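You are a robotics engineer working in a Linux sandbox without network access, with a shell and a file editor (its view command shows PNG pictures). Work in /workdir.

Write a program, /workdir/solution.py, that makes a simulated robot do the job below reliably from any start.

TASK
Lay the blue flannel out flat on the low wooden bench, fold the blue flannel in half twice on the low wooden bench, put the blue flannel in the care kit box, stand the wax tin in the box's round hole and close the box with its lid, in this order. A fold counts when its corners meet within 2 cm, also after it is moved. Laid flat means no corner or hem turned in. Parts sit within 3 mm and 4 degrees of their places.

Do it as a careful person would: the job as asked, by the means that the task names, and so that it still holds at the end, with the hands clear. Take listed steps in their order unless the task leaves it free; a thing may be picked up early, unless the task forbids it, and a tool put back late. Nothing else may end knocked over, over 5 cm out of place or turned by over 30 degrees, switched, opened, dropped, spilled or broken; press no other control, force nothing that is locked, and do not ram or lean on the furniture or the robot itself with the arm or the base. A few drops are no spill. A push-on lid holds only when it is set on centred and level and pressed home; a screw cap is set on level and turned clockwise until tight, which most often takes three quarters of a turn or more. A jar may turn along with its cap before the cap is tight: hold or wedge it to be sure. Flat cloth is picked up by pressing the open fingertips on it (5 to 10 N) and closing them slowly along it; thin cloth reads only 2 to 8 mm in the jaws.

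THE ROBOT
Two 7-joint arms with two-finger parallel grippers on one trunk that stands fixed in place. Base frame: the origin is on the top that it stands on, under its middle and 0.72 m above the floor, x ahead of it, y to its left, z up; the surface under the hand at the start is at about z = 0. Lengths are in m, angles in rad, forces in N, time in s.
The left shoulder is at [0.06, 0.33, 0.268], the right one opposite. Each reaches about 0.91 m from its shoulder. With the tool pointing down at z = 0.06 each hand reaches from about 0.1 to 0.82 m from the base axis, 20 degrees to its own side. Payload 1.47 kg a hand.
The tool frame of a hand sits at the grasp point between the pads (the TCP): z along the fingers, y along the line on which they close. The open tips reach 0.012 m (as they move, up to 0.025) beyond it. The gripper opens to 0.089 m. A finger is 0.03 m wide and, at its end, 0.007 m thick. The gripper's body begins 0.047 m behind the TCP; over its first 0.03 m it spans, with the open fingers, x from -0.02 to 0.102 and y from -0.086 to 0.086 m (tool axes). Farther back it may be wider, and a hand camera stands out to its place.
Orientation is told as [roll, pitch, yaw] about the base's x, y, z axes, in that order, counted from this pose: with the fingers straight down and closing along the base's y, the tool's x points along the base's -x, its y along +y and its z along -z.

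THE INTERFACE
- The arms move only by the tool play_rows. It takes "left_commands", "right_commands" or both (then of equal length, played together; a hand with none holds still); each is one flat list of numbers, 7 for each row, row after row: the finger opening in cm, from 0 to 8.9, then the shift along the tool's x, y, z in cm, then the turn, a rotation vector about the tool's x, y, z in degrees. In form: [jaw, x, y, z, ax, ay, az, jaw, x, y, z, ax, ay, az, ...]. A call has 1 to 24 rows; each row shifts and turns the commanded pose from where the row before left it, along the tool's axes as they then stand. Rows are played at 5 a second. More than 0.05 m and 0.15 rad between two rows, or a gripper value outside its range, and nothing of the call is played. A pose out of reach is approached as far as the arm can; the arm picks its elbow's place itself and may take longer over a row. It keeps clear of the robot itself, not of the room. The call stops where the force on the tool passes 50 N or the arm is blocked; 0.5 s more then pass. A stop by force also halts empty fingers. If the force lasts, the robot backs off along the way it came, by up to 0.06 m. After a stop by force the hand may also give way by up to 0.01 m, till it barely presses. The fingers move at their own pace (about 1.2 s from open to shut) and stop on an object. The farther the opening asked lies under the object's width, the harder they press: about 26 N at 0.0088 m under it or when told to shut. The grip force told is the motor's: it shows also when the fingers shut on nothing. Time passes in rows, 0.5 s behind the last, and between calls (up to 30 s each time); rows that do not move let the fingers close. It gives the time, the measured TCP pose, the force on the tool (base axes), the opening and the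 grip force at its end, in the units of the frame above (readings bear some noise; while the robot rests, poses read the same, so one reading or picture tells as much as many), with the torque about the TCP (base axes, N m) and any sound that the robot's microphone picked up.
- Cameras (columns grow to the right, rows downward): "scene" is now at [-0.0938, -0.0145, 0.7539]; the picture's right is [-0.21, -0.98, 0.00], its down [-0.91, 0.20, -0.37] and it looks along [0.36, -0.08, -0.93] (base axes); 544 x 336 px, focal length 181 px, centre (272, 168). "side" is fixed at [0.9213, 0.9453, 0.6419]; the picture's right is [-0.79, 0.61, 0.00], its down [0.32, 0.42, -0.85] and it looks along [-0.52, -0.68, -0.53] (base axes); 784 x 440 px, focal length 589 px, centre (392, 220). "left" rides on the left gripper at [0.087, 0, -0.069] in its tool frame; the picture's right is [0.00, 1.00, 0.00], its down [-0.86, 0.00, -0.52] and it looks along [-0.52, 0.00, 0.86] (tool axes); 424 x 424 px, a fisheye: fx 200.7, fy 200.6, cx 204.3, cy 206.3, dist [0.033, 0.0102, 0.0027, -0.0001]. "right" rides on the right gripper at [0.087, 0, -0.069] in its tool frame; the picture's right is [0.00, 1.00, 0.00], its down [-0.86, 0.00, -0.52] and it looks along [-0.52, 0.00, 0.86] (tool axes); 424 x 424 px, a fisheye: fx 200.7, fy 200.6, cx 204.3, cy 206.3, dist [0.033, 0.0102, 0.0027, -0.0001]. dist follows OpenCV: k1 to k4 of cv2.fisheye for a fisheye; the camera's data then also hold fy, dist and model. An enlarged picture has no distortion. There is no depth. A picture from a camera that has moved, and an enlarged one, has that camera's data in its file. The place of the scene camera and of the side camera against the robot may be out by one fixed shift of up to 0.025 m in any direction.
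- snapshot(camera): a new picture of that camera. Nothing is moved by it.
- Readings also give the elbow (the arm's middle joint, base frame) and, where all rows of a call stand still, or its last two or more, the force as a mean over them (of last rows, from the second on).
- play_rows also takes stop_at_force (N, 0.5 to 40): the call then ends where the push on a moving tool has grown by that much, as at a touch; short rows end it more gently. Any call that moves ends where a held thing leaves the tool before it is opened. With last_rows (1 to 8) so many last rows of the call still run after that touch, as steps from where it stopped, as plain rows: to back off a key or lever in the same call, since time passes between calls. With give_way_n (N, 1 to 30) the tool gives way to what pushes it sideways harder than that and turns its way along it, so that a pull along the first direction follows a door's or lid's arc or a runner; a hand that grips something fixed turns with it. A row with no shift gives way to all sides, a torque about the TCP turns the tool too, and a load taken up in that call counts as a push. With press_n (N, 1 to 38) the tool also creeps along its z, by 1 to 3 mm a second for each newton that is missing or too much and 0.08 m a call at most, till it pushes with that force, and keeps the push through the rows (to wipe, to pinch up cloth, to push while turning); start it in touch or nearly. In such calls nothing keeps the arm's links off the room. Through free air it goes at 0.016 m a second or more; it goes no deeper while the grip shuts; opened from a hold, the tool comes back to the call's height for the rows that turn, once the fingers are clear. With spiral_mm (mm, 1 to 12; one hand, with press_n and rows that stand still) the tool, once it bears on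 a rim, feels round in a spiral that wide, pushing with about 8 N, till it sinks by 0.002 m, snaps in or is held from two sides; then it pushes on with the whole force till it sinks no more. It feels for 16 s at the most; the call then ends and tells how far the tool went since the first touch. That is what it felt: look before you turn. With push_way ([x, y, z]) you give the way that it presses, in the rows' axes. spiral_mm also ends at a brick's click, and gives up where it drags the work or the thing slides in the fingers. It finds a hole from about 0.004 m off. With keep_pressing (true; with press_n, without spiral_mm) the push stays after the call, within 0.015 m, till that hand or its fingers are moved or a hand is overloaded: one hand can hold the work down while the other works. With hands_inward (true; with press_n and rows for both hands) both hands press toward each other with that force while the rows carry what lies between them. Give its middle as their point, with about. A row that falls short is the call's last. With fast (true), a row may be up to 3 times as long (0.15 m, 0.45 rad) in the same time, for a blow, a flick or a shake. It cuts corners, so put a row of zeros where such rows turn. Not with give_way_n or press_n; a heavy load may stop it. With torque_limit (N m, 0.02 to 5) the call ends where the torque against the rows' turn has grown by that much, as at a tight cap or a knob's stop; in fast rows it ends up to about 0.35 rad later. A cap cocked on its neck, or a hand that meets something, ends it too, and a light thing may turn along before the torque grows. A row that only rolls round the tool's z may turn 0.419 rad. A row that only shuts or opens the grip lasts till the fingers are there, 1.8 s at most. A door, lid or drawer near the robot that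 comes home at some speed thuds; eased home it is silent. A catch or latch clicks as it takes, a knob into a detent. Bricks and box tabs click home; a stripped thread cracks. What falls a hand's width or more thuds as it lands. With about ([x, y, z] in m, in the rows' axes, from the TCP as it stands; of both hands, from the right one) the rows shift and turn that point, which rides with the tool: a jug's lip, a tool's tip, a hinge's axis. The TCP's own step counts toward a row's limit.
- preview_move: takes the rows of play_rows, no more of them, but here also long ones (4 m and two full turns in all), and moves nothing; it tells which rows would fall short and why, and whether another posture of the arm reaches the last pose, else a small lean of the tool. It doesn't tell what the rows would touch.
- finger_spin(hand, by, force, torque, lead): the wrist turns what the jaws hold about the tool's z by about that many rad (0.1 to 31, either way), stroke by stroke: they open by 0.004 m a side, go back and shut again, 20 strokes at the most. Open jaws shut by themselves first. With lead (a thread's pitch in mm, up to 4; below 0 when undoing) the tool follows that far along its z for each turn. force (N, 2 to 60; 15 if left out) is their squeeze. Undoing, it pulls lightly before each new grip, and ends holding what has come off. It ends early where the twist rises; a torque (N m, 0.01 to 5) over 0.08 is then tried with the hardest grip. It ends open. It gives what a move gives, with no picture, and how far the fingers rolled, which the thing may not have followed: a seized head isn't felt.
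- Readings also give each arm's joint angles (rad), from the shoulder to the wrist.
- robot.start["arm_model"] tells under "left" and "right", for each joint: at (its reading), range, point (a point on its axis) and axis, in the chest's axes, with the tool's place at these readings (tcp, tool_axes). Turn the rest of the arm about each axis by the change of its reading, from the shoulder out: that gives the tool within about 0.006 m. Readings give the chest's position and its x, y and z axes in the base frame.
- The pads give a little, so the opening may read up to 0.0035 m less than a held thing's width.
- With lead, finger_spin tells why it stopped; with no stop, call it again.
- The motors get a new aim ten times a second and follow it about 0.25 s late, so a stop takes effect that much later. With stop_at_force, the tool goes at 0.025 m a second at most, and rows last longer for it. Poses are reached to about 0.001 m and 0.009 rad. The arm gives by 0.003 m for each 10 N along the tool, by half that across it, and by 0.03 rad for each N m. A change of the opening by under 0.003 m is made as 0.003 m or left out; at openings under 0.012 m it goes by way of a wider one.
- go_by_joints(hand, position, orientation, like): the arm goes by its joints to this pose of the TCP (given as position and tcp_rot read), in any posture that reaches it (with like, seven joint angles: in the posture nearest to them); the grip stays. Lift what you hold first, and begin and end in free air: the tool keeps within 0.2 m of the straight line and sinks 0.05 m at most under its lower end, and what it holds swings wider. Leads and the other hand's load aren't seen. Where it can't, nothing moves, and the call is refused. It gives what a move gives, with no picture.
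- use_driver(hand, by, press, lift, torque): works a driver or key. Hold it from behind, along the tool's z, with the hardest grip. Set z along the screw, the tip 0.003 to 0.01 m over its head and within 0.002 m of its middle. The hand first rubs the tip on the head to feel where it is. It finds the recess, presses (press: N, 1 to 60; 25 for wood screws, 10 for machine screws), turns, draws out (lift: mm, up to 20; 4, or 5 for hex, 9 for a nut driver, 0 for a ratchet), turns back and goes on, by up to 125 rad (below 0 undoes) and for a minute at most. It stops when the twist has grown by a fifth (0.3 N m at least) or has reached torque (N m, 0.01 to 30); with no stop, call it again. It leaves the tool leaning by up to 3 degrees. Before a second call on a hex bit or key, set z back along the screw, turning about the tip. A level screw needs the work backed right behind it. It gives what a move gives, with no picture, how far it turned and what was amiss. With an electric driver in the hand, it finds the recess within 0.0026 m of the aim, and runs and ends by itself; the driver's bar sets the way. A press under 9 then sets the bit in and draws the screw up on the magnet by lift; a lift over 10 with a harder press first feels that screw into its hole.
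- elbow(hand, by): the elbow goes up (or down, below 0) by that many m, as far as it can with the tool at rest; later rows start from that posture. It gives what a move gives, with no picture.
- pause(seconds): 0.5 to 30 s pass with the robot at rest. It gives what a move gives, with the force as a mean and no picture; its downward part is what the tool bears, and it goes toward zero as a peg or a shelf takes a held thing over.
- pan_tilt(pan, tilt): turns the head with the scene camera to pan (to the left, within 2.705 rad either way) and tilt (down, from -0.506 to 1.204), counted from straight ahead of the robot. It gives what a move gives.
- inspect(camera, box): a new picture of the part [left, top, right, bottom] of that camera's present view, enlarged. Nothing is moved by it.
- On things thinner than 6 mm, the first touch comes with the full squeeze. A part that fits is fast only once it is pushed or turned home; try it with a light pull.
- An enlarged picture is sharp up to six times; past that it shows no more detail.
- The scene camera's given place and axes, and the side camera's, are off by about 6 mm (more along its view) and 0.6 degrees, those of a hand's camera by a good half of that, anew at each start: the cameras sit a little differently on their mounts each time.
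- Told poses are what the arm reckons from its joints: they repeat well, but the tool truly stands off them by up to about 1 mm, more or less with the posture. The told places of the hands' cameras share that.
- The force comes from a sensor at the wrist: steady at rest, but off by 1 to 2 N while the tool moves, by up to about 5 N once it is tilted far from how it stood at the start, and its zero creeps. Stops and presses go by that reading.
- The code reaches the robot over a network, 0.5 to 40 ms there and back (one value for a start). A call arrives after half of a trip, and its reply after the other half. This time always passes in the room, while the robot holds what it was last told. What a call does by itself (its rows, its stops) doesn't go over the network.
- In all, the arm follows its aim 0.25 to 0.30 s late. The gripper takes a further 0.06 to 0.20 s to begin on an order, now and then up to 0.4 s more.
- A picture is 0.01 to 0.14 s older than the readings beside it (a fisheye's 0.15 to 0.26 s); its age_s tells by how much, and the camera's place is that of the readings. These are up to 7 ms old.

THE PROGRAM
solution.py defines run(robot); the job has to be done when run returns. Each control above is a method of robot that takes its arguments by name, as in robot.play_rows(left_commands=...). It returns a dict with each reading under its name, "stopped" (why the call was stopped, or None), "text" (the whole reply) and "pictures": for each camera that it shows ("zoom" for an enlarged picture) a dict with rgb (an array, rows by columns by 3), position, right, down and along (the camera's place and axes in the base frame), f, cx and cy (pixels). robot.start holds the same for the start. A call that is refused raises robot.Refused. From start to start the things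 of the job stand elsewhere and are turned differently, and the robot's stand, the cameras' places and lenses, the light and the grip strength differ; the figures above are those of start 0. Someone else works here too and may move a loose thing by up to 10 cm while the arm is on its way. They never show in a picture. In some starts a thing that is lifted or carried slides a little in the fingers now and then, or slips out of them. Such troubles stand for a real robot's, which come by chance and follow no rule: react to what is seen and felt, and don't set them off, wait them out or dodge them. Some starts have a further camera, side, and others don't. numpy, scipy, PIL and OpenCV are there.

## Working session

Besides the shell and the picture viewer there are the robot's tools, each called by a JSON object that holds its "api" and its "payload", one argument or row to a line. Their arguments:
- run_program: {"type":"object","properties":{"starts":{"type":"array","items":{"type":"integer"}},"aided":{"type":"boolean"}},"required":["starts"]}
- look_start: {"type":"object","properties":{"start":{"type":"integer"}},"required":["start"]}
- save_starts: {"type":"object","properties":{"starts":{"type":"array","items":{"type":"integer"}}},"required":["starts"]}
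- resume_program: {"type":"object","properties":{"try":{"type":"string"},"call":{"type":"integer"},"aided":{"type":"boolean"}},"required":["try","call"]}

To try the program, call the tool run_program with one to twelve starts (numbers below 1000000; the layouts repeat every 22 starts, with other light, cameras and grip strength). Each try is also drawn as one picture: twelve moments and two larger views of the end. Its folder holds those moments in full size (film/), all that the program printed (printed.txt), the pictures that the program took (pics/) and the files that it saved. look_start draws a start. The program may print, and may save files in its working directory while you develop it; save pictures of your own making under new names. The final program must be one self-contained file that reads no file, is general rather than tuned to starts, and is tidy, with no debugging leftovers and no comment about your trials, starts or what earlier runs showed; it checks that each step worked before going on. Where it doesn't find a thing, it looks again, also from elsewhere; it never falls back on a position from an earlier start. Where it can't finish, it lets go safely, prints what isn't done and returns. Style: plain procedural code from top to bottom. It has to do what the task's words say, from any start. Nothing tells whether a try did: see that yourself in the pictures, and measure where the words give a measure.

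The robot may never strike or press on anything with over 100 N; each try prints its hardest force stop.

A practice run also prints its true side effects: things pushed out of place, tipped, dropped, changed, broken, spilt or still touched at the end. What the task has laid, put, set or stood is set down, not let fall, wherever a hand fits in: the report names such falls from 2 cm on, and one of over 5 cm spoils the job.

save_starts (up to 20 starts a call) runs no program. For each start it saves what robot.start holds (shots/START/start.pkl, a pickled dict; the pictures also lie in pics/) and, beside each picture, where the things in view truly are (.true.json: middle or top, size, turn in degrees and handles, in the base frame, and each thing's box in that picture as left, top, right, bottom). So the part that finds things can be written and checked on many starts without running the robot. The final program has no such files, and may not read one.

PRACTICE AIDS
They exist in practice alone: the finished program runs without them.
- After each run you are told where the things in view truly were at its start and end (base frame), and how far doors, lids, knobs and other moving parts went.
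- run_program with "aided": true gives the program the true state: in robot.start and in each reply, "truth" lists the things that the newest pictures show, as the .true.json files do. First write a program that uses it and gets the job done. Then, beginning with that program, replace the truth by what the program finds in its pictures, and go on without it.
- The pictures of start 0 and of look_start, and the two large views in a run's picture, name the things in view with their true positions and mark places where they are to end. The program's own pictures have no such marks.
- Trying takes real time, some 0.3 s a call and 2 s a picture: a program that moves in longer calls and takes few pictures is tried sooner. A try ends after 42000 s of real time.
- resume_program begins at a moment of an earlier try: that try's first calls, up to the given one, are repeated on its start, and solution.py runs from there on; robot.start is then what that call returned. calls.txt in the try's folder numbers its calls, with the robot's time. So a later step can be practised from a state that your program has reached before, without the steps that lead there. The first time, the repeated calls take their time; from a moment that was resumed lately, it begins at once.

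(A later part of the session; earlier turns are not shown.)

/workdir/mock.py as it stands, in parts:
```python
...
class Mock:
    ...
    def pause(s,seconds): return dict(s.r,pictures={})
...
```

```bash
cd /workdir; for r in 033 037 038 039 040 043 044 045 046 047; do echo "== $r"; for d in runs/${r}_start*; do head -1 $d/log.txt | sed 's/.*{/{/' ; done | sort | uniq -c | cut -c1-330; done; grep -n "def take_double" -A28 src_046/clothact.py
```

```text
== 033
      1 {'inset': 0.013, 'inside': 0.032, 'limit': 310, 'go on': 0, 'tries': 4, 'hemward': 0.5, 'start': 0.016, 'lab': 0, 'n': 0, 'order': (1, 3, 0, 4)}
      1 {'inset': 0.013, 'inside': 0.032, 'limit': 310, 'go on': 0, 'tries': 4, 'hemward': 0.5, 'start': 0.016, 'lab': 0, 'n': 24, 'order': (3, 1, 4, 0)}
      1 {'inset': 0.013, 'inside': 0.032, 'limit': 310, 'go on': 0, 'tries': 4, 'hemward': 0.5, 'start': 0.016, 'lab': 1, 'n': 27, 'order': (3, 1, 4, 0)}
      1 {'inset': 0.013, 'inside': 0.032, 'limit': 310, 'go on': 0, 'tries': 4, 'hemward': 0.5, 'start': 0.016, 'lab': 1, 'n': 3, 'order': (1, 3, 0, 4)}
      1 {'inset': 0.013, 'inside': 0.032, 'limit': 310, 'go on': 0, 'tries': 4, 'hemward': 0.5, 'start': 0.024, 'lab': 0, 'n': 12, 'order': (0, 3, 1, 5)}
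      1 {'inset': 0.013, 'inside': 0.032, 'limit': 310, 'go on': 0, 'tries': 4, 'hemward': 0.5, 'start': 0.024, 'lab': 1, 'n': 15, 'order': (0, 3, 1, 5)}
      1 {'inset': 0.013, 'inside': 0.032, 'limit': 310, 'go on': 0, 'tries': 4, 'hemward': 1, 'start': 0.016, 'lab': 0, 'n': 30, 'order': (0, 3, 1, 5)}
      1 {'inset': 0.013, 'inside': 0.032, 'limit': 310, 'go on': 0, 'tries': 4, 'hemward': 1, 'start': 0.016, 'lab': 0, 'n': 6, 'order': (3, 1, 4, 0)}
      1 {'inset': 0.013, 'inside': 0.032, 'limit': 310, 'go on': 0, 'tries': 4, 'hemward': 1, 'start': 0.016, 'lab': 1, 'n': 33, 'order': (0, 3, 1, 5)}
      1 {'inset': 0.013, 'inside': 0.032, 'limit': 310, 'go on': 0, 'tries': 4, 'hemward': 1, 'start': 0.016, 'lab': 1, 'n': 9, 'order': (3, 1, 4, 0)}
      1 {'inset': 0.013, 'inside': 0.032, 'limit': 310, 'go on': 0, 'tries': 4, 'hemward': 1, 'start': 0.024, 'lab': 0, 'n': 18, 'order': (1, 3, 0, 4)}
      1 {'inset': 0.013, 'inside': 0.032, 'limit': 310, 'go on': 0, 'tries': 4, 'hemward': 1, 'start': 0.024, 'lab': 1, 'n': 21, 'order': (1, 3, 0, 4)}
== 037
      1 {'inset': 0.013, 'inside': 0.032, 'limit': 330, 'go on': 0, 'tries': 4, 'hemward': 0.75, 'start': 0.02, 'most': 0.0075, 'gain': 1, 'slack': 0.003, 'bias1': 0.0015, 'tip': 0.55, 'bias2': 0.002, 'opens': (0.06, 0.07, 0.08)}
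      1 {'inset': 0.013, 'inside': 0.032, 'limit': 330, 'go on': 0, 'tries': 4, 'hemward': 0.75, 'start': 0.02, 'most': 0.0075, 'gain': 1, 'slack': 0.003, 'bias1': 0.0015, 'tip': 0.55, 'bias2': 0.002, 'opens': (0.08, 0.06, 0.07)}
      1 {'inset': 0.013, 'inside': 0.032, 'limit': 330, 'go on': 0, 'tries': 4, 'hemward': 0.75, 'start': 0.02, 'most': 0.0075, 'gain': 1, 'slack': 0.003, 'bias1': 0.0015, 'tip': 0.55, 'bias2': 0.005, 'opens': (0.06, 0.07, 0.08)}
      1 {'inset': 0.013, 'inside': 0.032, 'limit': 330, 'go on': 0, 'tries': 4, 'hemward': 0.75, 'start': 0.02, 'most': 0.0075, 'gain': 1, 'slack': 0.003, 'bias1': 0.0015, 'tip': 0.55, 'bias2': 0.005, 'opens': (0.07, 0.08, 0.06)}
      1 {'inset': 0.013, 'inside': 0.032, 'limit': 330, 'go on': 0, 'tries': 4, 'hemward': 0.75, 'start': 0.02, 'most': 0.0075, 'gain': 1, 'slack': 0.006, 'bias1': 0.0015, 'tip': 0.55, 'bias2': 0.002, 'opens': (0.07, 0.08, 0.06)}
      1 {'inset': 0.013, 'inside': 0.032, 'limit': 330, 'go on': 0, 'tries': 4, 'hemward': 0.75, 'start': 0.02, 'most': 0.0075, 'gain': 1, 'slack': 0.006, 'bias1': 0.0015, 'tip': 0.55, 'bias2': 0.005, 'opens': (0.08, 0.06, 0.07)}
      1 {'inset': 0.013, 'inside': 0.032, 'limit': 330, 'go on': 0, 'tries': 4, 'hemward': 0.75, 'start': 0.02, 'most': 0.0075, 'gain': 1.5, 'slack': 0.003, 'bias1': 0.0015, 'tip': 0.55, 'bias2': 0.002, 'opens': (0.07, 0.08, 0.06)}
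      1 {'inset': 0.013, 'inside': 0.032, 'limit': 330, 'go on': 0, 'tries': 4, 'hemward': 0.75, 'start': 0.02, 'most': 0.0075, 'gain': 1.5, 'slack': 0.003, 'bias1': 0.0015, 'tip': 0.55, 'bias2': 0.002, 'opens': (0.08, 0.06, 0.07)}
      1 {'inset': 0.013, 'inside': 0.032, 'limit': 330, 'go on': 0, 'tries': 4, 'hemward': 0.75, 'start': 0.02, 'most': 0.0075, 'gain': 1.5, 'slack': 0.003, 'bias1': 0.0015, 'tip': 0.55, 'bias2': 0.005, 'opens': (0.06, 0.07, 0.08)}
      1 {'inset': 0.013, 'inside': 0.032, 'limit': 330, 'go on': 0, 'tries': 4, 'hemward': 0.75, 'start': 0.02, 'most': 0.0075, 'gain': 1.5, 'slack': 0.003, 'bias1': 0.0015, 'tip': 0.55, 'bias2': 0.005, 'opens': (0.08, 0.06, 0.07)}
      1 {'inset': 0.013, 'inside': 0.032, 'limit': 330, 'go on': 0, 'tries': 4, 'hemward': 0.75, 'start': 0.02, 'most': 0.0075, 'gain': 1.5, 'slack': 0.006, 'bias1': 0.0015, 'tip': 0.55, 'bias2': 0.002, 'opens': (0.06, 0.07, 0.08)}
      1 {'inset': 0.013, 'inside': 0.032, 'limit': 330, 'go on': 0, 'tries': 4, 'hemward': 0.75, 'start': 0.02, 'most': 0.0075, 'gain': 1.5, 'slack': 0.006, 'bias1': 0.0015, 'tip': 0.55, 'bias2': 0.005, 'opens': (0.07, 0.08, 0.06)}
== 038
      1 {'inset': 0.013, 'inside': 0.022, 'limit': 400, 'go on': 0, 'tries': 4, 'hemward': 0.75, 'start': 0.009, 'most': 0.0075, 'aim': -0.003, 'bias1': 0.0, 'tip': 0.55, 'bias2': 0.0, 'opens': (0.045, 0.07, 0.08)}
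      1 {'inset': 0.013, 'inside': 0.022, 'limit': 400, 'go on': 0, 'tries': 4, 'hemward': 0.75, 'start': 0.009, 'most': 0.0075, 'aim': 0, 'bias1': 0.0, 'tip': 0.55, 'bias2': 0.0, 'opens': (0.07, 0.08, 0.045)}
      1 {'inset': 0.013, 'inside': 0.022, 'limit': 400, 'go on': 0, 'tries': 4, 'hemward': 0.75, 'start': 0.015, 'most': 0.0075, 'aim': -0.006, 'bias1': 0.0, 'tip': 0.55, 'bias2': 0.0, 'opens': (0.07, 0.08, 0.045)}
      1 {'inset': 0.013, 'inside': 0.022, 'limit': 400, 'go on': 0, 'tries': 4, 'hemward': 0.75, 'start': 0.015, 'most': 0.0075, 'aim': 0, 'bias1': 0.0, 'tip': 0.55, 'bias2': 0.0, 'opens': (0.045, 0.07, 0.08)}
      1 {'inset': 0.013, 'inside': 0.032, 'limit': 400, 'go on': 0, 'tries': 4, 'hemward': 0.75, 'start': 0.009, 'most': 0.0075, 'aim': -0.003, 'bias1': 0.0, 'tip': 0.55, 'bias2': 0.0, 'opens': (0.07, 0.08, 0.045)}
      1 {'inset': 0.013, 'inside': 0.032, 'limit': 400, 'go on': 0, 'tries': 4, 'hemward': 0.75, 'start': 0.009, 'most': 0.0075, 'aim': -0.006, 'bias1': 0.0, 'tip': 0.55, 'bias2': 0.0, 'opens': (0.045, 0.07, 0.08)}
      1 {'inset': 0.013, 'inside': 0.032, 'limit': 400, 'go on': 0, 'tries': 4, 'hemward': 0.75, 'start': 0.015, 'most': 0.0075, 'aim': -0.003, 'bias1': 0.0, 'tip': 0.55, 'bias2': 0.0, 'opens': (0.045, 0.07, 0.08)}
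      1 {'inset': 0.013, 'inside': 0.032, 'limit': 400, 'go on': 0, 'tries': 4, 'hemward': 0.75, 'start': 0.015, 'most': 0.0075, 'aim': 0, 'bias1': 0.0, 'tip': 0.55, 'bias2': 0.0, 'opens': (0.07, 0.08, 0.045)}
      1 {'inset': 0.013, 'inside': 0.045, 'limit': 400, 'go on': 0, 'tries': 4, 'hemward': 0.75, 'start': 0.009, 'most': 0.0075, 'aim': -0.006, 'bias1': 0.0, 'tip': 0.55, 'bias2': 0.0, 'opens': (0.07, 0.08, 0.045)}
      1 {'inset': 0.013, 'inside': 0.045, 'limit': 400, 'go on': 0, 'tries': 4, 'hemward': 0.75, 'start': 0.009, 'most': 0.0075, 'aim': 0, 'bias1': 0.0, 'tip': 0.55, 'bias2': 0.0, 'opens': (0.045, 0.07, 0.08)}
      1 {'inset': 0.013, 'inside': 0.045, 'limit': 400, 'go on': 0, 'tries': 4, 'hemward': 0.75, 'start': 0.015, 'most': 0.0075, 'aim': -0.003, 'bias1': 0.0, 'tip': 0.55, 'bias2': 0.0, 'opens': (0.07, 0.08, 0.045)}
      1 {'inset': 0.013, 'inside': 0.045, 'limit': 400, 'go on': 0, 'tries': 4, 'hemward': 0.75, 'start': 0.015, 'most': 0.0075, 'aim': -0.006, 'bias1': 0.0, 'tip': 0.55, 'bias2': 0.0, 'opens': (0.045, 0.07, 0.08)}
== 039
      2 {'limit': 390, 'go on': 0, 'tries': 4, 'bias1': 0.0, 'tip': 0.55, 'bias2': 0.0, 'thick': 0.0028, 'tease': 0.06, 'apart': 0.3, 'lead': 15, 'strokes': 1, 'crease bite': 0.0018}
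      2 {'limit': 390, 'go on': 0, 'tries': 4, 'bias1': 0.0, 'tip': 0.55, 'bias2': 0.0, 'thick': 0.0028, 'tease': 0.06, 'apart': 0.3, 'lead': 15, 'strokes': 1, 'crease bite': 0.003}
      1 {'limit': 390, 'go on': 0, 'tries': 4, 'bias1': 0.0, 'tip': 0.55, 'bias2': 0.0, 'thick': 0.0028, 'tease': 0.06, 'apart': 0.3, 'lead': 7, 'strokes': 1, 'crease bite': 0.0018}
      1 {'limit': 390, 'go on': 0, 'tries': 4, 'bias1': 0.0, 'tip': 0.55, 'bias2': 0.0, 'thick': 0.0028, 'tease': 0.06, 'apart': 0.3, 'lead': 7, 'strokes': 1, 'crease bite': 0.003}
      2 {'limit': 390, 'go on': 0, 'tries': 4, 'bias1': 0.0, 'tip': 0.55, 'bias2': 0.0, 'thick': 0.0028, 'tease': 0.08, 'apart': 0.3, 'lead': 15, 'strokes': 1, 'crease bite': 0.0018}
      2 {'limit': 390, 'go on': 0, 'tries': 4, 'bias1': 0.0, 'tip': 0.55, 'bias2': 0.0, 'thick': 0.0028, 'tease': 0.08, 'apart': 0.3, 'lead': 15, 'strokes': 1, 'crease bite': 0.003}
      1 {'limit': 390, 'go on': 0, 'tries': 4, 'bias1': 0.0, 'tip': 0.55, 'bias2': 0.0, 'thick': 0.0028, 'tease': 0.08, 'apart': 0.3, 'lead': 7, 'strokes': 1, 'crease bite': 0.0018}
      1 {'limit': 390, 'go on': 0, 'tries': 4, 'bias1': 0.0, 'tip': 0.55, 'bias2': 0.0, 'thick': 0.0028, 'tease': 0.08, 'apart': 0.3, 'lead': 7, 'strokes': 1, 'crease bite': 0.003}
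== 040
      1 {'limit': 400, 'go on': 0, 'tries': 5, 'bias1': 0.0, 'tip': 0.55, 'bias2': 0.0, 'thick': 0.0019, 'tease': 0.07, 'lead': 12, 'strokes': 1, 'under': 0, 'draw': 0.004, 'bites': [(0, 11), (0.007, 11), (0.012, 14), (0, 14)]}
      1 {'limit': 400, 'go on': 0, 'tries': 5, 'bias1': 0.0, 'tip': 0.55, 'bias2': 0.0, 'thick': 0.0019, 'tease': 0.07, 'lead': 12, 'strokes': 1, 'under': 0, 'draw': 0.004, 'bites': [(0.007, 11), (0.012, 14), (0, 14), (0.007, 7)]}
      1 {'limit': 400, 'go on': 0, 'tries': 5, 'bias1': 0.0, 'tip': 0.55, 'bias2': 0.0, 'thick': 0.0019, 'tease': 0.07, 'lead': 12, 'strokes': 1, 'under': 0, 'draw': 0.004, 'bites': [(0.007, 7), (0.007, 11), (0.012, 14), (0, 14)]}
      1 {'limit': 400, 'go on': 0, 'tries': 5, 'bias1': 0.0, 'tip': 0.55, 'bias2': 0.0, 'thick': 0.0019, 'tease': 0.07, 'lead': 12, 'strokes': 1, 'under': 0, 'draw': 0.008, 'bites': [(0, 11), (0.007, 11), (0.012, 14), (0, 14)]}
      1 {'limit': 400, 'go on': 0, 'tries': 5, 'bias1': 0.0, 'tip': 0.55, 'bias2': 0.0, 'thick': 0.0019, 'tease': 0.07, 'lead': 12, 'strokes': 1, 'under': 0, 'draw': 0.008, 'bites': [(0.007, 11), (0.012, 14), (0, 14), (0.007, 7)]}
      1 {'limit': 400, 'go on': 0, 'tries': 5, 'bias1': 0.0, 'tip': 0.55, 'bias2': 0.0, 'thick': 0.0019, 'tease': 0.07, 'lead': 12, 'strokes': 1, 'under': 0, 'draw': 0.008, 'bites': [(0.007, 7), (0.007, 11), (0.012, 14), (0, 14)]}
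      1 {'limit': 400, 'go on': 0, 'tries': 5, 'bias1': 0.0, 'tip': 0.55, 'bias2': 0.0, 'thick': 0.0019, 'tease': 0.07, 'lead': 12, 'strokes': 1, 'under': 0.035, 'draw': 0.004, 'bites': [(0, 11), (0.007, 11), (0.012, 14), (0, 14)]}
      1 {'limit': 400, 'go on': 0, 'tries': 5, 'bias1': 0.0, 'tip': 0.55, 'bias2': 0.0, 'thick': 0.0019, 'tease': 0.07, 'lead': 12, 'strokes': 1, 'under': 0.035, 'draw': 0.004, 'bites': [(0.007, 11), (0.012, 14), (0, 14), (0.007, 7)]}
      1 {'limit': 400, 'go on': 0, 'tries': 5, 'bias1': 0.0, 'tip': 0.55, 'bias2': 0.0, 'thick': 0.0019, 'tease': 0.07, 'lead': 12, 'strokes': 1, 'under': 0.035, 'draw': 0.004, 'bites': [(0.007, 7), (0.007, 11), (0.012, 14), (0, 14)]}
      1 {'limit': 400, 'go on': 0, 'tries': 5, 'bias1': 0.0, 'tip': 0.55, 'bias2': 0.0, 'thick': 0.0019, 'tease': 0.07, 'lead': 12, 'strokes': 1, 'under': 0.035, 'draw': 0.008, 'bites': [(0, 11), (0.007, 11), (0.012, 14), (0, 14)]}
      1 {'limit': 400, 'go on': 0, 'tries': 5, 'bias1': 0.0, 'tip': 0.55, 'bias2': 0.0, 'thick': 0.0019, 'tease': 0.07, 'lead': 12, 'strokes': 1, 'under': 0.035, 'draw': 0.008, 'bites': [(0.007, 11), (0.012, 14), (0, 14), (0.007, 7)]}
      1 {'limit': 400, 'go on': 0, 'tries': 5, 'bias1': 0.0, 'tip': 0.55, 'bias2': 0.0, 'thick': 0.0019, 'tease': 0.07, 'lead': 12, 'strokes': 1, 'under': 0.035, 'draw': 0.008, 'bites': [(0.007, 7), (0.007, 11), (0.012, 14), (0, 14)]}
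== 043
      4 {'limit': 440, 'go on': 0, 'tries': 6, 'bias1': 0.0, 'tip': 0.55, 'bias2': 0.0, 'thick': 0.0019, 'tease': 0.07, 'lead': 12, 'strokes': 1, 'draw': 0.007, 'bite': 0.021}
      4 {'limit': 440, 'go on': 0, 'tries': 6, 'bias1': 0.0, 'tip': 0.55, 'bias2': 0.0, 'thick': 0.0019, 'tease': 0.07, 'lead': 12, 'strokes': 1, 'draw': 0.007, 'bite': 0.03}
      4 {'limit': 440, 'go on': 0, 'tries': 6, 'bias1': 0.0, 'tip': 0.55, 'bias2': 0.0, 'thick': 0.0019, 'tease': 0.07, 'lead': 12, 'strokes': 1, 'draw': 0.007, 'bite': 0.04}
== 044
      2 {'limit': 400, 'tries': 6, 'bias1': 0.0, 'tip': 0.55, 'bias2': 0.0, 'thick': 0.0015, 'tease': 0.07, 'lead': 12, 'strokes': 1, 'draw': 0.007, 'along': 0.021, 'slack': 0.001, 'stop': 1}
      4 {'limit': 400, 'tries': 6, 'bias1': 0.0, 'tip': 0.55, 'bias2': 0.0, 'thick': 0.0015, 'tease': 0.07, 'lead': 12, 'strokes': 1, 'draw': 0.007, 'along': 0.021, 'slack': 0.001, 'stop': 2}
      2 {'limit': 400, 'tries': 6, 'bias1': 0.0, 'tip': 0.55, 'bias2': 0.0, 'thick': 0.0015, 'tease': 0.07, 'lead': 12, 'strokes': 1, 'draw': 0.007, 'along': 0.032, 'slack': 0.001, 'stop': 1}
      4 {'limit': 400, 'tries': 6, 'bias1': 0.0, 'tip': 0.55, 'bias2': 0.0, 'thick': 0.0015, 'tease': 0.07, 'lead': 12, 'strokes': 1, 'draw': 0.007, 'along': 0.032, 'slack': 0.001, 'stop': 2}
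== 045
     12 {'limit': 380, 'tries': 6, 'bias1': 0.0, 'tip': 0.55, 'bias2': 0.0, 'thick': 0.0015, 'tease': 0.07, 'lead': 12, 'strokes': 1, 'draw': 0.007, 'along': 0.021, 'slack': -0.0005, 'stop': 1}
== 046
      6 {'limit': 520, 'go on': 0, 'tries': 6, 'bias1': 0.0, 'tip': 0.55, 'bias2': 0.0, 'thick': 0.0015, 'tease': 0.07, 'lead': 12, 'strokes': 1, 'draw': 0.007, 'along': 0.021, 'slack': -0.0005, 'g': 0.051}
      6 {'limit': 520, 'go on': 0, 'tries': 6, 'bias1': 0.0, 'tip': 0.55, 'bias2': 0.0, 'thick': 0.0015, 'tease': 0.07, 'lead': 12, 'strokes': 1, 'draw': 0.007, 'along': 0.021, 'slack': -0.0005, 'g': 0.054}
== 047
      3 {'limit': 260, 'go on': 0, 'tries': 6, 'thick': 0.0015, 'tease': 0.07, 'lead': 12, 'draw': 0.007, 'along': 0.021, 'score in': 0.008, 'open': 0.045, 'in': 0.003}
      3 {'limit': 260, 'go on': 0, 'tries': 6, 'thick': 0.0015, 'tease': 0.07, 'lead': 12, 'draw': 0.007, 'along': 0.021, 'score in': 0.008, 'open': 0.045, 'in': 0.008}
      3 {'limit': 260, 'go on': 0, 'tries': 6, 'thick': 0.0015, 'tease': 0.07, 'lead': 12, 'draw': 0.007, 'along': 0.021, 'score in': 0.008, 'open': 0.06, 'in': 0.003}
      3 {'limit': 260, 'go on': 0, 'tries': 6, 'thick': 0.0015, 'tease': 0.07, 'lead': 12, 'draw': 0.007, 'along': 0.021, 'score in': 0.008, 'open': 0.06, 'in': 0.008}
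511:def take_double(grips, hem_hand):
512-    """Gathers both layers; a bite that is too thin holds only one, and one that is too thick is wedged and won't hold."""
513-    for least in (0.0032, 0.0026):
514-        STAT.append("\n   g%.0f" % (1000 * grips[hem_hand][6]))
515-        gather(grips, 14)
516-        note_gather(grips, hem_hand)
517-        if least < width(hem_hand) < 0.009 and 0.0018 < width(other(hem_hand)) < 0.009:
518-            return
519-        grips = {hand: changed(grip, jaw=grip[6] + 0.006 * (width(hand) < least) - 0.01 * (width(hand) > 0.009)) for hand, grip in grips.items()}
520-        let_go(HANDS, 0.045, 7)
521-    raise Trouble("the fingers got a poor bite")
522-
523-
524-def fold_first(view):
525-    """What a side lacks in length is curled up at the hem that the hands held, so its true middle lies toward that hem."""
526-    corners = corners_of(view)
527-    sides = (np.roll(corners, -1, 0) - corners) / side_lengths(corners)[:, None]
528-    curled = np.clip(SIDE + 0.0015 - side_lengths(corners), 0, 0.01) * (sides @ AT.get("hem", np.zeros(2)))
529-    mids = (corners + np.roll(corners, -1, 0) + curled[:, None] * sides) / 2
530-    k = max(range(4), key=lambda k: pair_room(mids[k], mids[k - 2]))
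531-    along, grips = unit(mids[k] - mids[k - 2]), {}
532-    for hand, mid, sign in zip(HANDS, (mids[k], mids[k - 2]), (1, -1)):
533-        choices = [pose(mid - sign * inset * along, 0.007, angle_of(along), 0.045) for inset in (0.012, 0.02, 0.028, 0.036)]
534-        grips[hand] = max(choices, key=lambda grip: min(finger_room(grip), 0.006))
535-    fold(grips, take_single, 0.0015, 0.35, V["bias1"],
536-         lambda middle, way, turn: before_second(middle, way) - 0.06 * (spun(way, -turn) @ AT.get("hem", np.zeros(2)) > 0.5), [])
537-
538-
539-def edge_toward(view, out, shift=0):
```

```bash
cd /workdir; for r in 039 040 043 044 045 046 047; do for d in $(ls -d runs/${r}_start* | sort -t t -k3 -n); do grep -A1 " hem [lr] " $d/log.txt | tr '\n' ' ' | sed 's/sym[-0-9,]*//g; s/way[-0-9]* turn[-0-9]* tip[0-9.]*//g' | cut -c1-230 | sed "s|^|${d:5} $(head -1 $d/log.txt | grep -o "'press': [0-9.]*\|'in': [0-9.]*\|'roll': [0-9.]*" | tr -d "'" | tr '\n' ' ')|"; echo; done; done | grep -v '^$'
```

```text
039_start2  312s s1 a0.52 [2 3] o0.51 z11: hem l      g45 l5.3/r3.2  l5.3/r3.2  
039_start3  262s s1 a0.53 [2 5] o0.52 z8: hem l      g45 l2.9/r4.0   
039_start6  243s s1 a0.52 [2 4] o0.51 z11: hem l      g45 l2.5/r4.0   
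039_start9  224s s1 a0.52 [2 4] o0.51 z11: hem l      g45 l5.2/r2.9  l5.2/r2.9  
039_start10  340s s1 a0.52 [ 2 12] o0.51 z19: hem l      g45 l4.4/r4.0  l4.0/r4.0  
039_start13  214s s1 a0.53 [1 5] o0.51 z10: hem l      g45 l4.4/r3.6  l4.4/r3.6  
039_start16  251s s1 a0.52 [ 3 17] o0.51 z14: hem l      g45 l4.5/r3.6  l4.5/r3.6  
039_start17  237s s1 a0.52 [3 5] o0.52 z10: hem l      g45 l2.3/r3.6   
039_start18  224s s1 a0.52 [2 3] o0.51 z10: hem l      g45 l2.8/r6.5   
039_start19  181s s1 a0.52 [2 7] o0.51 z13: hem l      g45 l3.2/r4.0   
039_start21  183s s1 a0.51 [2 4] o0.50 z13: hem l      g45 l3.2/r4.0   
040_start2  241s s1 a0.52 [3 5] o0.51 z11: hem l      in10 p7 l3.5/r3.5  l3.5/r3.5  
040_start3  252s s1 a0.53 [2 3] o0.51 z10: hem r      in10 p7 l5.3/r5.3  l4.8/r4.8  
040_start9  225s s1 a0.52 [4 5] o0.51 z11: hem r      in10 p7 l3.5/r2.9   
040_start10  246s s1 a0.52 [2 5] o0.52 z10: hem l      in3 p11 l6.0/r3.2  l4.8/r3.2  
040_start15  330s s1 a0.52 [ 5 18] o0.52 z17: hem l      in3 p11 l2.8/r3.2   
040_start17  266s s1 a0.53 [4 6] o0.52 z11: hem l      in10 p11 l3.3/r5.0  l2.6/r4.3  
040_start18  212s s1 a0.52 [1 5] o0.51 z11: hem r      in10 p11 l3.7/r3.7  l3.7/r3.7  
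040_start19  188s s1 a0.53 [2 4] o0.51 z11: hem l      in10 p11 l4.0/r4.0  l3.6/r3.6  
040_start21  183s s1 a0.51 [2 7] o0.51 z12: hem r      in10 p11 l4.0/r2.9   
043_start3  398s s1 a0.52 [ 4 10] o0.51 z11: hem l      in10 p11 l2.9/r4.0   
043_start4  283s s1 a0.52 [4 5] o0.51 z10: hem l      in10 p11 l4.3/r3.2  l4.3/r3.2  
043_start8  212s s1 a0.52 [4 6] o0.52 z10: hem l      in10 p11 l4.0/r3.6  l3.6/r3.2  
043_start10  410s s1 a0.52 [3 4] o0.52 z10: hem l      in10 p11 l4.8/r3.2  l4.8/r3.2  
043_start13  208s s1 a0.52 [4 5] o0.51 z11: hem l      in10 p11 l4.8/r3.6  l4.4/r3.2  
043_start15  300s s1 a0.52 [5 7] o0.52 z10: hem l      in10 p11 l4.8/r3.7  l4.8/r3.7  
043_start16  419s s1 a0.52 [5 6] o0.51 z10: hem r      in10 p11 l3.9/r3.9  l3.9/r2.7  
043_start19  287s s1 a0.52 [4 9] o0.51 z11: hem l      in10 p11 l4.0/r3.6  l3.6/r3.6  
043_start20  383s s1 a0.51 [ 8 10] o0.51 z12: hem l      in10 p11 l3.1/r3.9   
044_start3  254s s1 a0.53 [4 7] o0.52 z10: hem r      in10 p11 l4.0/r2.9   
044_start10  257s s1 a0.52 [2 4] o0.51 z12: hem l      in10 p11 l4.8/r3.2  l4.8/r3.2  
044_start13  214s s1 a0.52 [2 5] o0.51 z11: hem l      in10 p11 l5.2/r3.6  l4.8/r3.6  
044_start16  214s s1 a0.51 [2 2] o0.51 z8: hem l      in10 p11 l4.8/r4.5  l4.5/r3.6  
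044_start19  213s s1 a0.52 [4 4] o0.51 z11: hem l      in10 p11 l2.7/r4.0   
044_start20  212s s1 a0.52 [3 5] o0.51 z9: hem l      in10 p11 l5.6/r3.6  l5.3/r3.1  
044_start21  252s s1 a0.52 [6 7] o0.51 z10: hem r      in10 p11 l3.2/r6.5  l2.9/r6.5  
045_start2  245s s1 a0.52 [3 4] o0.51 z11: hem l lower 01 bow4.9    P c0 in10 p22 st3 g51 dr6 l5.9/r3.5 W5.9 z2.5 low35 top37 len291  --  420s sNone a0.46 [ 4 10] o0.46 z22: hem l      in10 p16 l11.2/r3.8   
045_start3  252s s1 a0.53 [4 6] o0.52 z9: hem r lower 13 bow2.5    P c0 in10 p11 st9 g51 dr6 l4.3/r4.3 W4.3 z2.5 low35 top35 len285  --  439s sNone a0.47 [6 7] o0.46 z20: hem r      in10 p16 l4.0/r5.3  l4.0/r4.8  
045_start4  214s s1 a0.52 [2 4] o0.51 z10: hem l lower 01 bow5.5    P c0 in25 p22 st3 g51 dr0 l4.3/r9.6 W4.3 z2.4 low36 top36 len294  
045_start8  292s s1 a0.52 [ 9 10] o0.51 z15: hem l lower 01 bow7.3    P c0 in25 p11 st3 g45 dr0 l4.0/r3.6 W4.0 z2.3 low33 top37 len289  
045_start9  232s s1 a0.52 [2 5] o0.51 z12: hem l lower 01 bow4.7    P c0 in25 p22 st9 g51 dr6 l6.4/r3.2 W6.4 z3.0 low56 top59 len276  --  409s sNone a0.44 [ 6 10] o0.44 z18: hem l      in10 p16 l10.7/r9.6   
045_start10  265s s1 a0.52 [2 4] o0.52 z10: hem l lower 01 bow2.7    P c0 in25 p11 st3 g51 dr6 l5.2/r12.4 W5.2 z2.3 low36 top46 len295  
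045_start13  214s s1 a0.52 [2 4] o0.51 z11: hem l lower 01 bow5.9    P c0 in10 p11 st9 g45 dr0 l5.2/r3.2 W5.2 z2.3 low30 top34 len291  --  344s sNone a0.47 [8 8] o0.45 z23: hem l      in10 p16 l11.6/r12.3   --  544s s1 a0.52 [2 2] o0.51 z10: 
045_start16  210s s1 a0.52 [2 6] o0.52 z10: hem l lower 01 bow7.9    P c0 in10 p11 st3 g45 dr6 l2.7/r4.5 W2.7 z2.4 low32 top38 len288  --  551s s1 a0.52 [2 3] o0.52 z11: hem l      in10 p16 l6.0/r3.6  l6.0/r3.6  
045_start18  231s s1 a0.52 [2 4] o0.51 z10: hem l lower 01 bow6.7    P c0 in10 p22 st9 g45 dr6 l2.8/r6.8 W2.8 z1.8 low36 top37 len291  --  406s sNone a0.48 [ 3 16] o0.47 z17: hem l      in10 p16 l11.5/r2.8   
045_start19  180s s1 a0.53 [4 6] o0.51 z12: hem l lower 01 bow6.5    P c0 in25 p22 st3 g45 dr6 l2.3/r3.6 W2.3 z2.2 low35 top41 len287  --  358s sNone a0.47 [ 5 12] o0.46 z16: hem l      in10 p16 l11.5/r7.6   
045_start20  218s s1 a0.52 [2 7] o0.51 z12: hem l lower 01 bow7.1    P c0 in10 p11 st9 g45 dr0 l3.6/r3.1 W3.6 z2.4 low32 top36 len293  
045_start21  170s s1 a0.51 [2 4] o0.51 z12: hem l lower 01 bow7.3    P c0 in25 p22 st9 g45 dr0 l3.2/r7.2 W3.2 z2.1 low34 top38 len291  --  320s sNone a0.46 [12 12] o0.47 z22: hem l      in10 p16 l6.5/r3.6  l4.3/r3.2  
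046_start0  208s s1 a0.52 [1 4] o0.51 z11: hem l      g51 l3.5/r3.5  l3.5/r3.2  
046_start1  322s s1 a0.52 [2 5] o0.51 z9: hem l      g54 l11.2/r3.5   
046_start5  375s s1 a0.52 [2 7] o0.51 z12: hem l      g51 l2.6/r3.5   
046_start6  513s s1 a0.52 [2 5] o0.51 z9: hem l      g54 l11.5/r6.5   
046_start7  207s s1 a0.53 [2 4] o0.51 z9: hem l      g51 l5.0/r3.3  l5.0/r3.3  
046_start11  226s s1 a0.52 [1 6] o0.52 z12: hem l      g54 l4.5/r4.5  l4.0/r4.5  --  478s s1 a0.51 [3 6] o0.51 z10: hem l      g54 l4.5/r4.5  l4.5/r4.0  
046_start12  222s s1 a0.51 [2 7] o0.51 z11: hem l      g51 l2.9/r3.2   --  483s s1 a0.52 [ 4 26] o0.51 z15: hem l  !! the hands have no room to fold   500s sNone a0.54 [ 4 26] o0.51 z15: askew0.0/0.0 peel26/250 skim p3.5 z2.6 l7.9 skim p2.5 z
046_start14  265s s1 a0.52 [1 6] o0.52 z9: hem l      g54 l4.9/r3.0  l4.6/r3.0  --  530s s1 a0.52 [2 6] o0.52 z11: hem r      g54 l3.4/r6.5  l3.4/r5.3  
046_start15  300s s1 a0.52 [3 6] o0.51 z12: hem l      g51 l4.8/r3.7  l4.4/r3.2  
046_start17  239s s1 a0.53 [2 4] o0.51 z11: hem l      g54 l7.3/r3.3  l4.0/r3.3  
046_start22  229s s1 a0.52 [2 3] o0.51 z12: hem l      g51 l2.3/r6.4   --  535s s1 a0.52 [ 4 22] o0.51 z13: hem l      g51 l8.5/r3.7  l4.4/r3.7  
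046_start23  218s s1 a0.51 [2 4] o0.51 z10: hem l      g54 l3.5/r4.0  l3.5/r4.0  
047_start3 in: 0.008  280s s1 a0.53 [5 5] o0.50 z11: hem r      in8 p11 l3.2/r3.6  l3.2/r2.9  
047_start8 in: 0.003  256s s1 a0.51 [3 5] o0.51 z11: hem l      in3 p11 l4.8/r4.0  l4.8/r3.6  
047_start10 in: 0.008  287s s1 a0.52 [4 5] o0.51 z14: hem l      in8 p11 l2.7/r4.0   
047_start16 in: 0.008  233s s1 a0.51 [3 7] o0.51 z10: hem l      in8 p11 l2.7/r2.7   
```

```bash
cd /workdir; cat > solution.py <<'E'
import time
def run(robot):
    t = time.time()
    robot.pause(seconds=8)
    print(round(t % 10000), round(time.time() % 10000))
E
```

```text
(no output)
```

{"api": "run_program", "payload": {
  "starts": [1],
  "aided": true
}}

```text
start 1: the program ran to its end; ended at 9 s after 1 calls; force stops 0; side effects: none; picture: runs/049_start1/film.png
truly, at the start (base frame, m): blue flannel middle [0.445, 0.057, 0.017], its own corners [[0.433, -0.042, 0.017], [0.512, 0.041, 0.001], [0.443, 0.183, 0.001], [0.349, 0.013, 0.002]], 29% lying open; low wooden bench top [0.297, 0.17, 0.0], turned 45.0 degrees; care kit box inside top [0.711, 0.23, 0.005], turned 45.0 degrees; red wax tin middle [0.124, -0.018, 0.016], turned 48.0 degrees; maple box lid middle [0.24, -0.173, 0.018], turned -57.0 degrees
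truly, at the end (base frame, m): blue flannel middle [0.445, 0.057, 0.017], its own corners [[0.433, -0.042, 0.017], [0.512, 0.041, 0.001], [0.443, 0.183, 0.001], [0.349, 0.013, 0.002]], 29% lying open; low wooden bench top [0.297, 0.17, 0.0], turned 45.0 degrees; care kit box inside top [0.711, 0.23, 0.005], turned 45.0 degrees; red wax tin middle [0.124, -0.018, 0.016], turned 48.0 degrees; maple box lid middle [0.24, -0.173, 0.018], turned -57.0 degrees
6847 6871
```

{"api": "run_program", "payload": {
  "starts": [2],
  "aided": true
}}

```text
start 2: the program ran to its end; ended at 9 s after 1 calls; force stops 0; side effects: none; picture: runs/050_start2/film.png
truly, at the start (base frame, m): blue flannel middle [0.432, 0.044, 0.019], its own corners [[0.438, -0.043, 0.002], [0.503, 0.033, 0.002], [0.438, 0.136, 0.011], [0.352, -0.022, 0.003]], 28% lying open; low wooden bench top [0.297, 0.17, 0.0], turned 45.0 degrees; care kit box inside top [0.711, 0.23, 0.005], turned 45.0 degrees; red wax tin middle [0.129, -0.005, 0.016], turned 31.0 degrees; maple box lid middle [0.242, -0.192, 0.018], turned -38.0 degrees; care kit box middle [0.686, 0.254, 0.022], turned 45.0 degrees
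truly, at the end (base frame, m): blue flannel middle [0.432, 0.044, 0.019], its own corners [[0.438, -0.043, 0.002], [0.503, 0.033, 0.002], [0.438, 0.136, 0.011], [0.352, -0.022, 0.003]], 28% lying open; low wooden bench top [0.297, 0.17, 0.0], turned 45.0 degrees; care kit box inside top [0.711, 0.23, 0.005], turned 45.0 degrees; red wax tin middle [0.129, -0.005, 0.016], turned 31.0 degrees; maple box lid middle [0.242, -0.192, 0.018], turned -38.0 degrees; care kit box middle [0.686, 0.254, 0.022], turned 45.0 degrees
6928 6951
```

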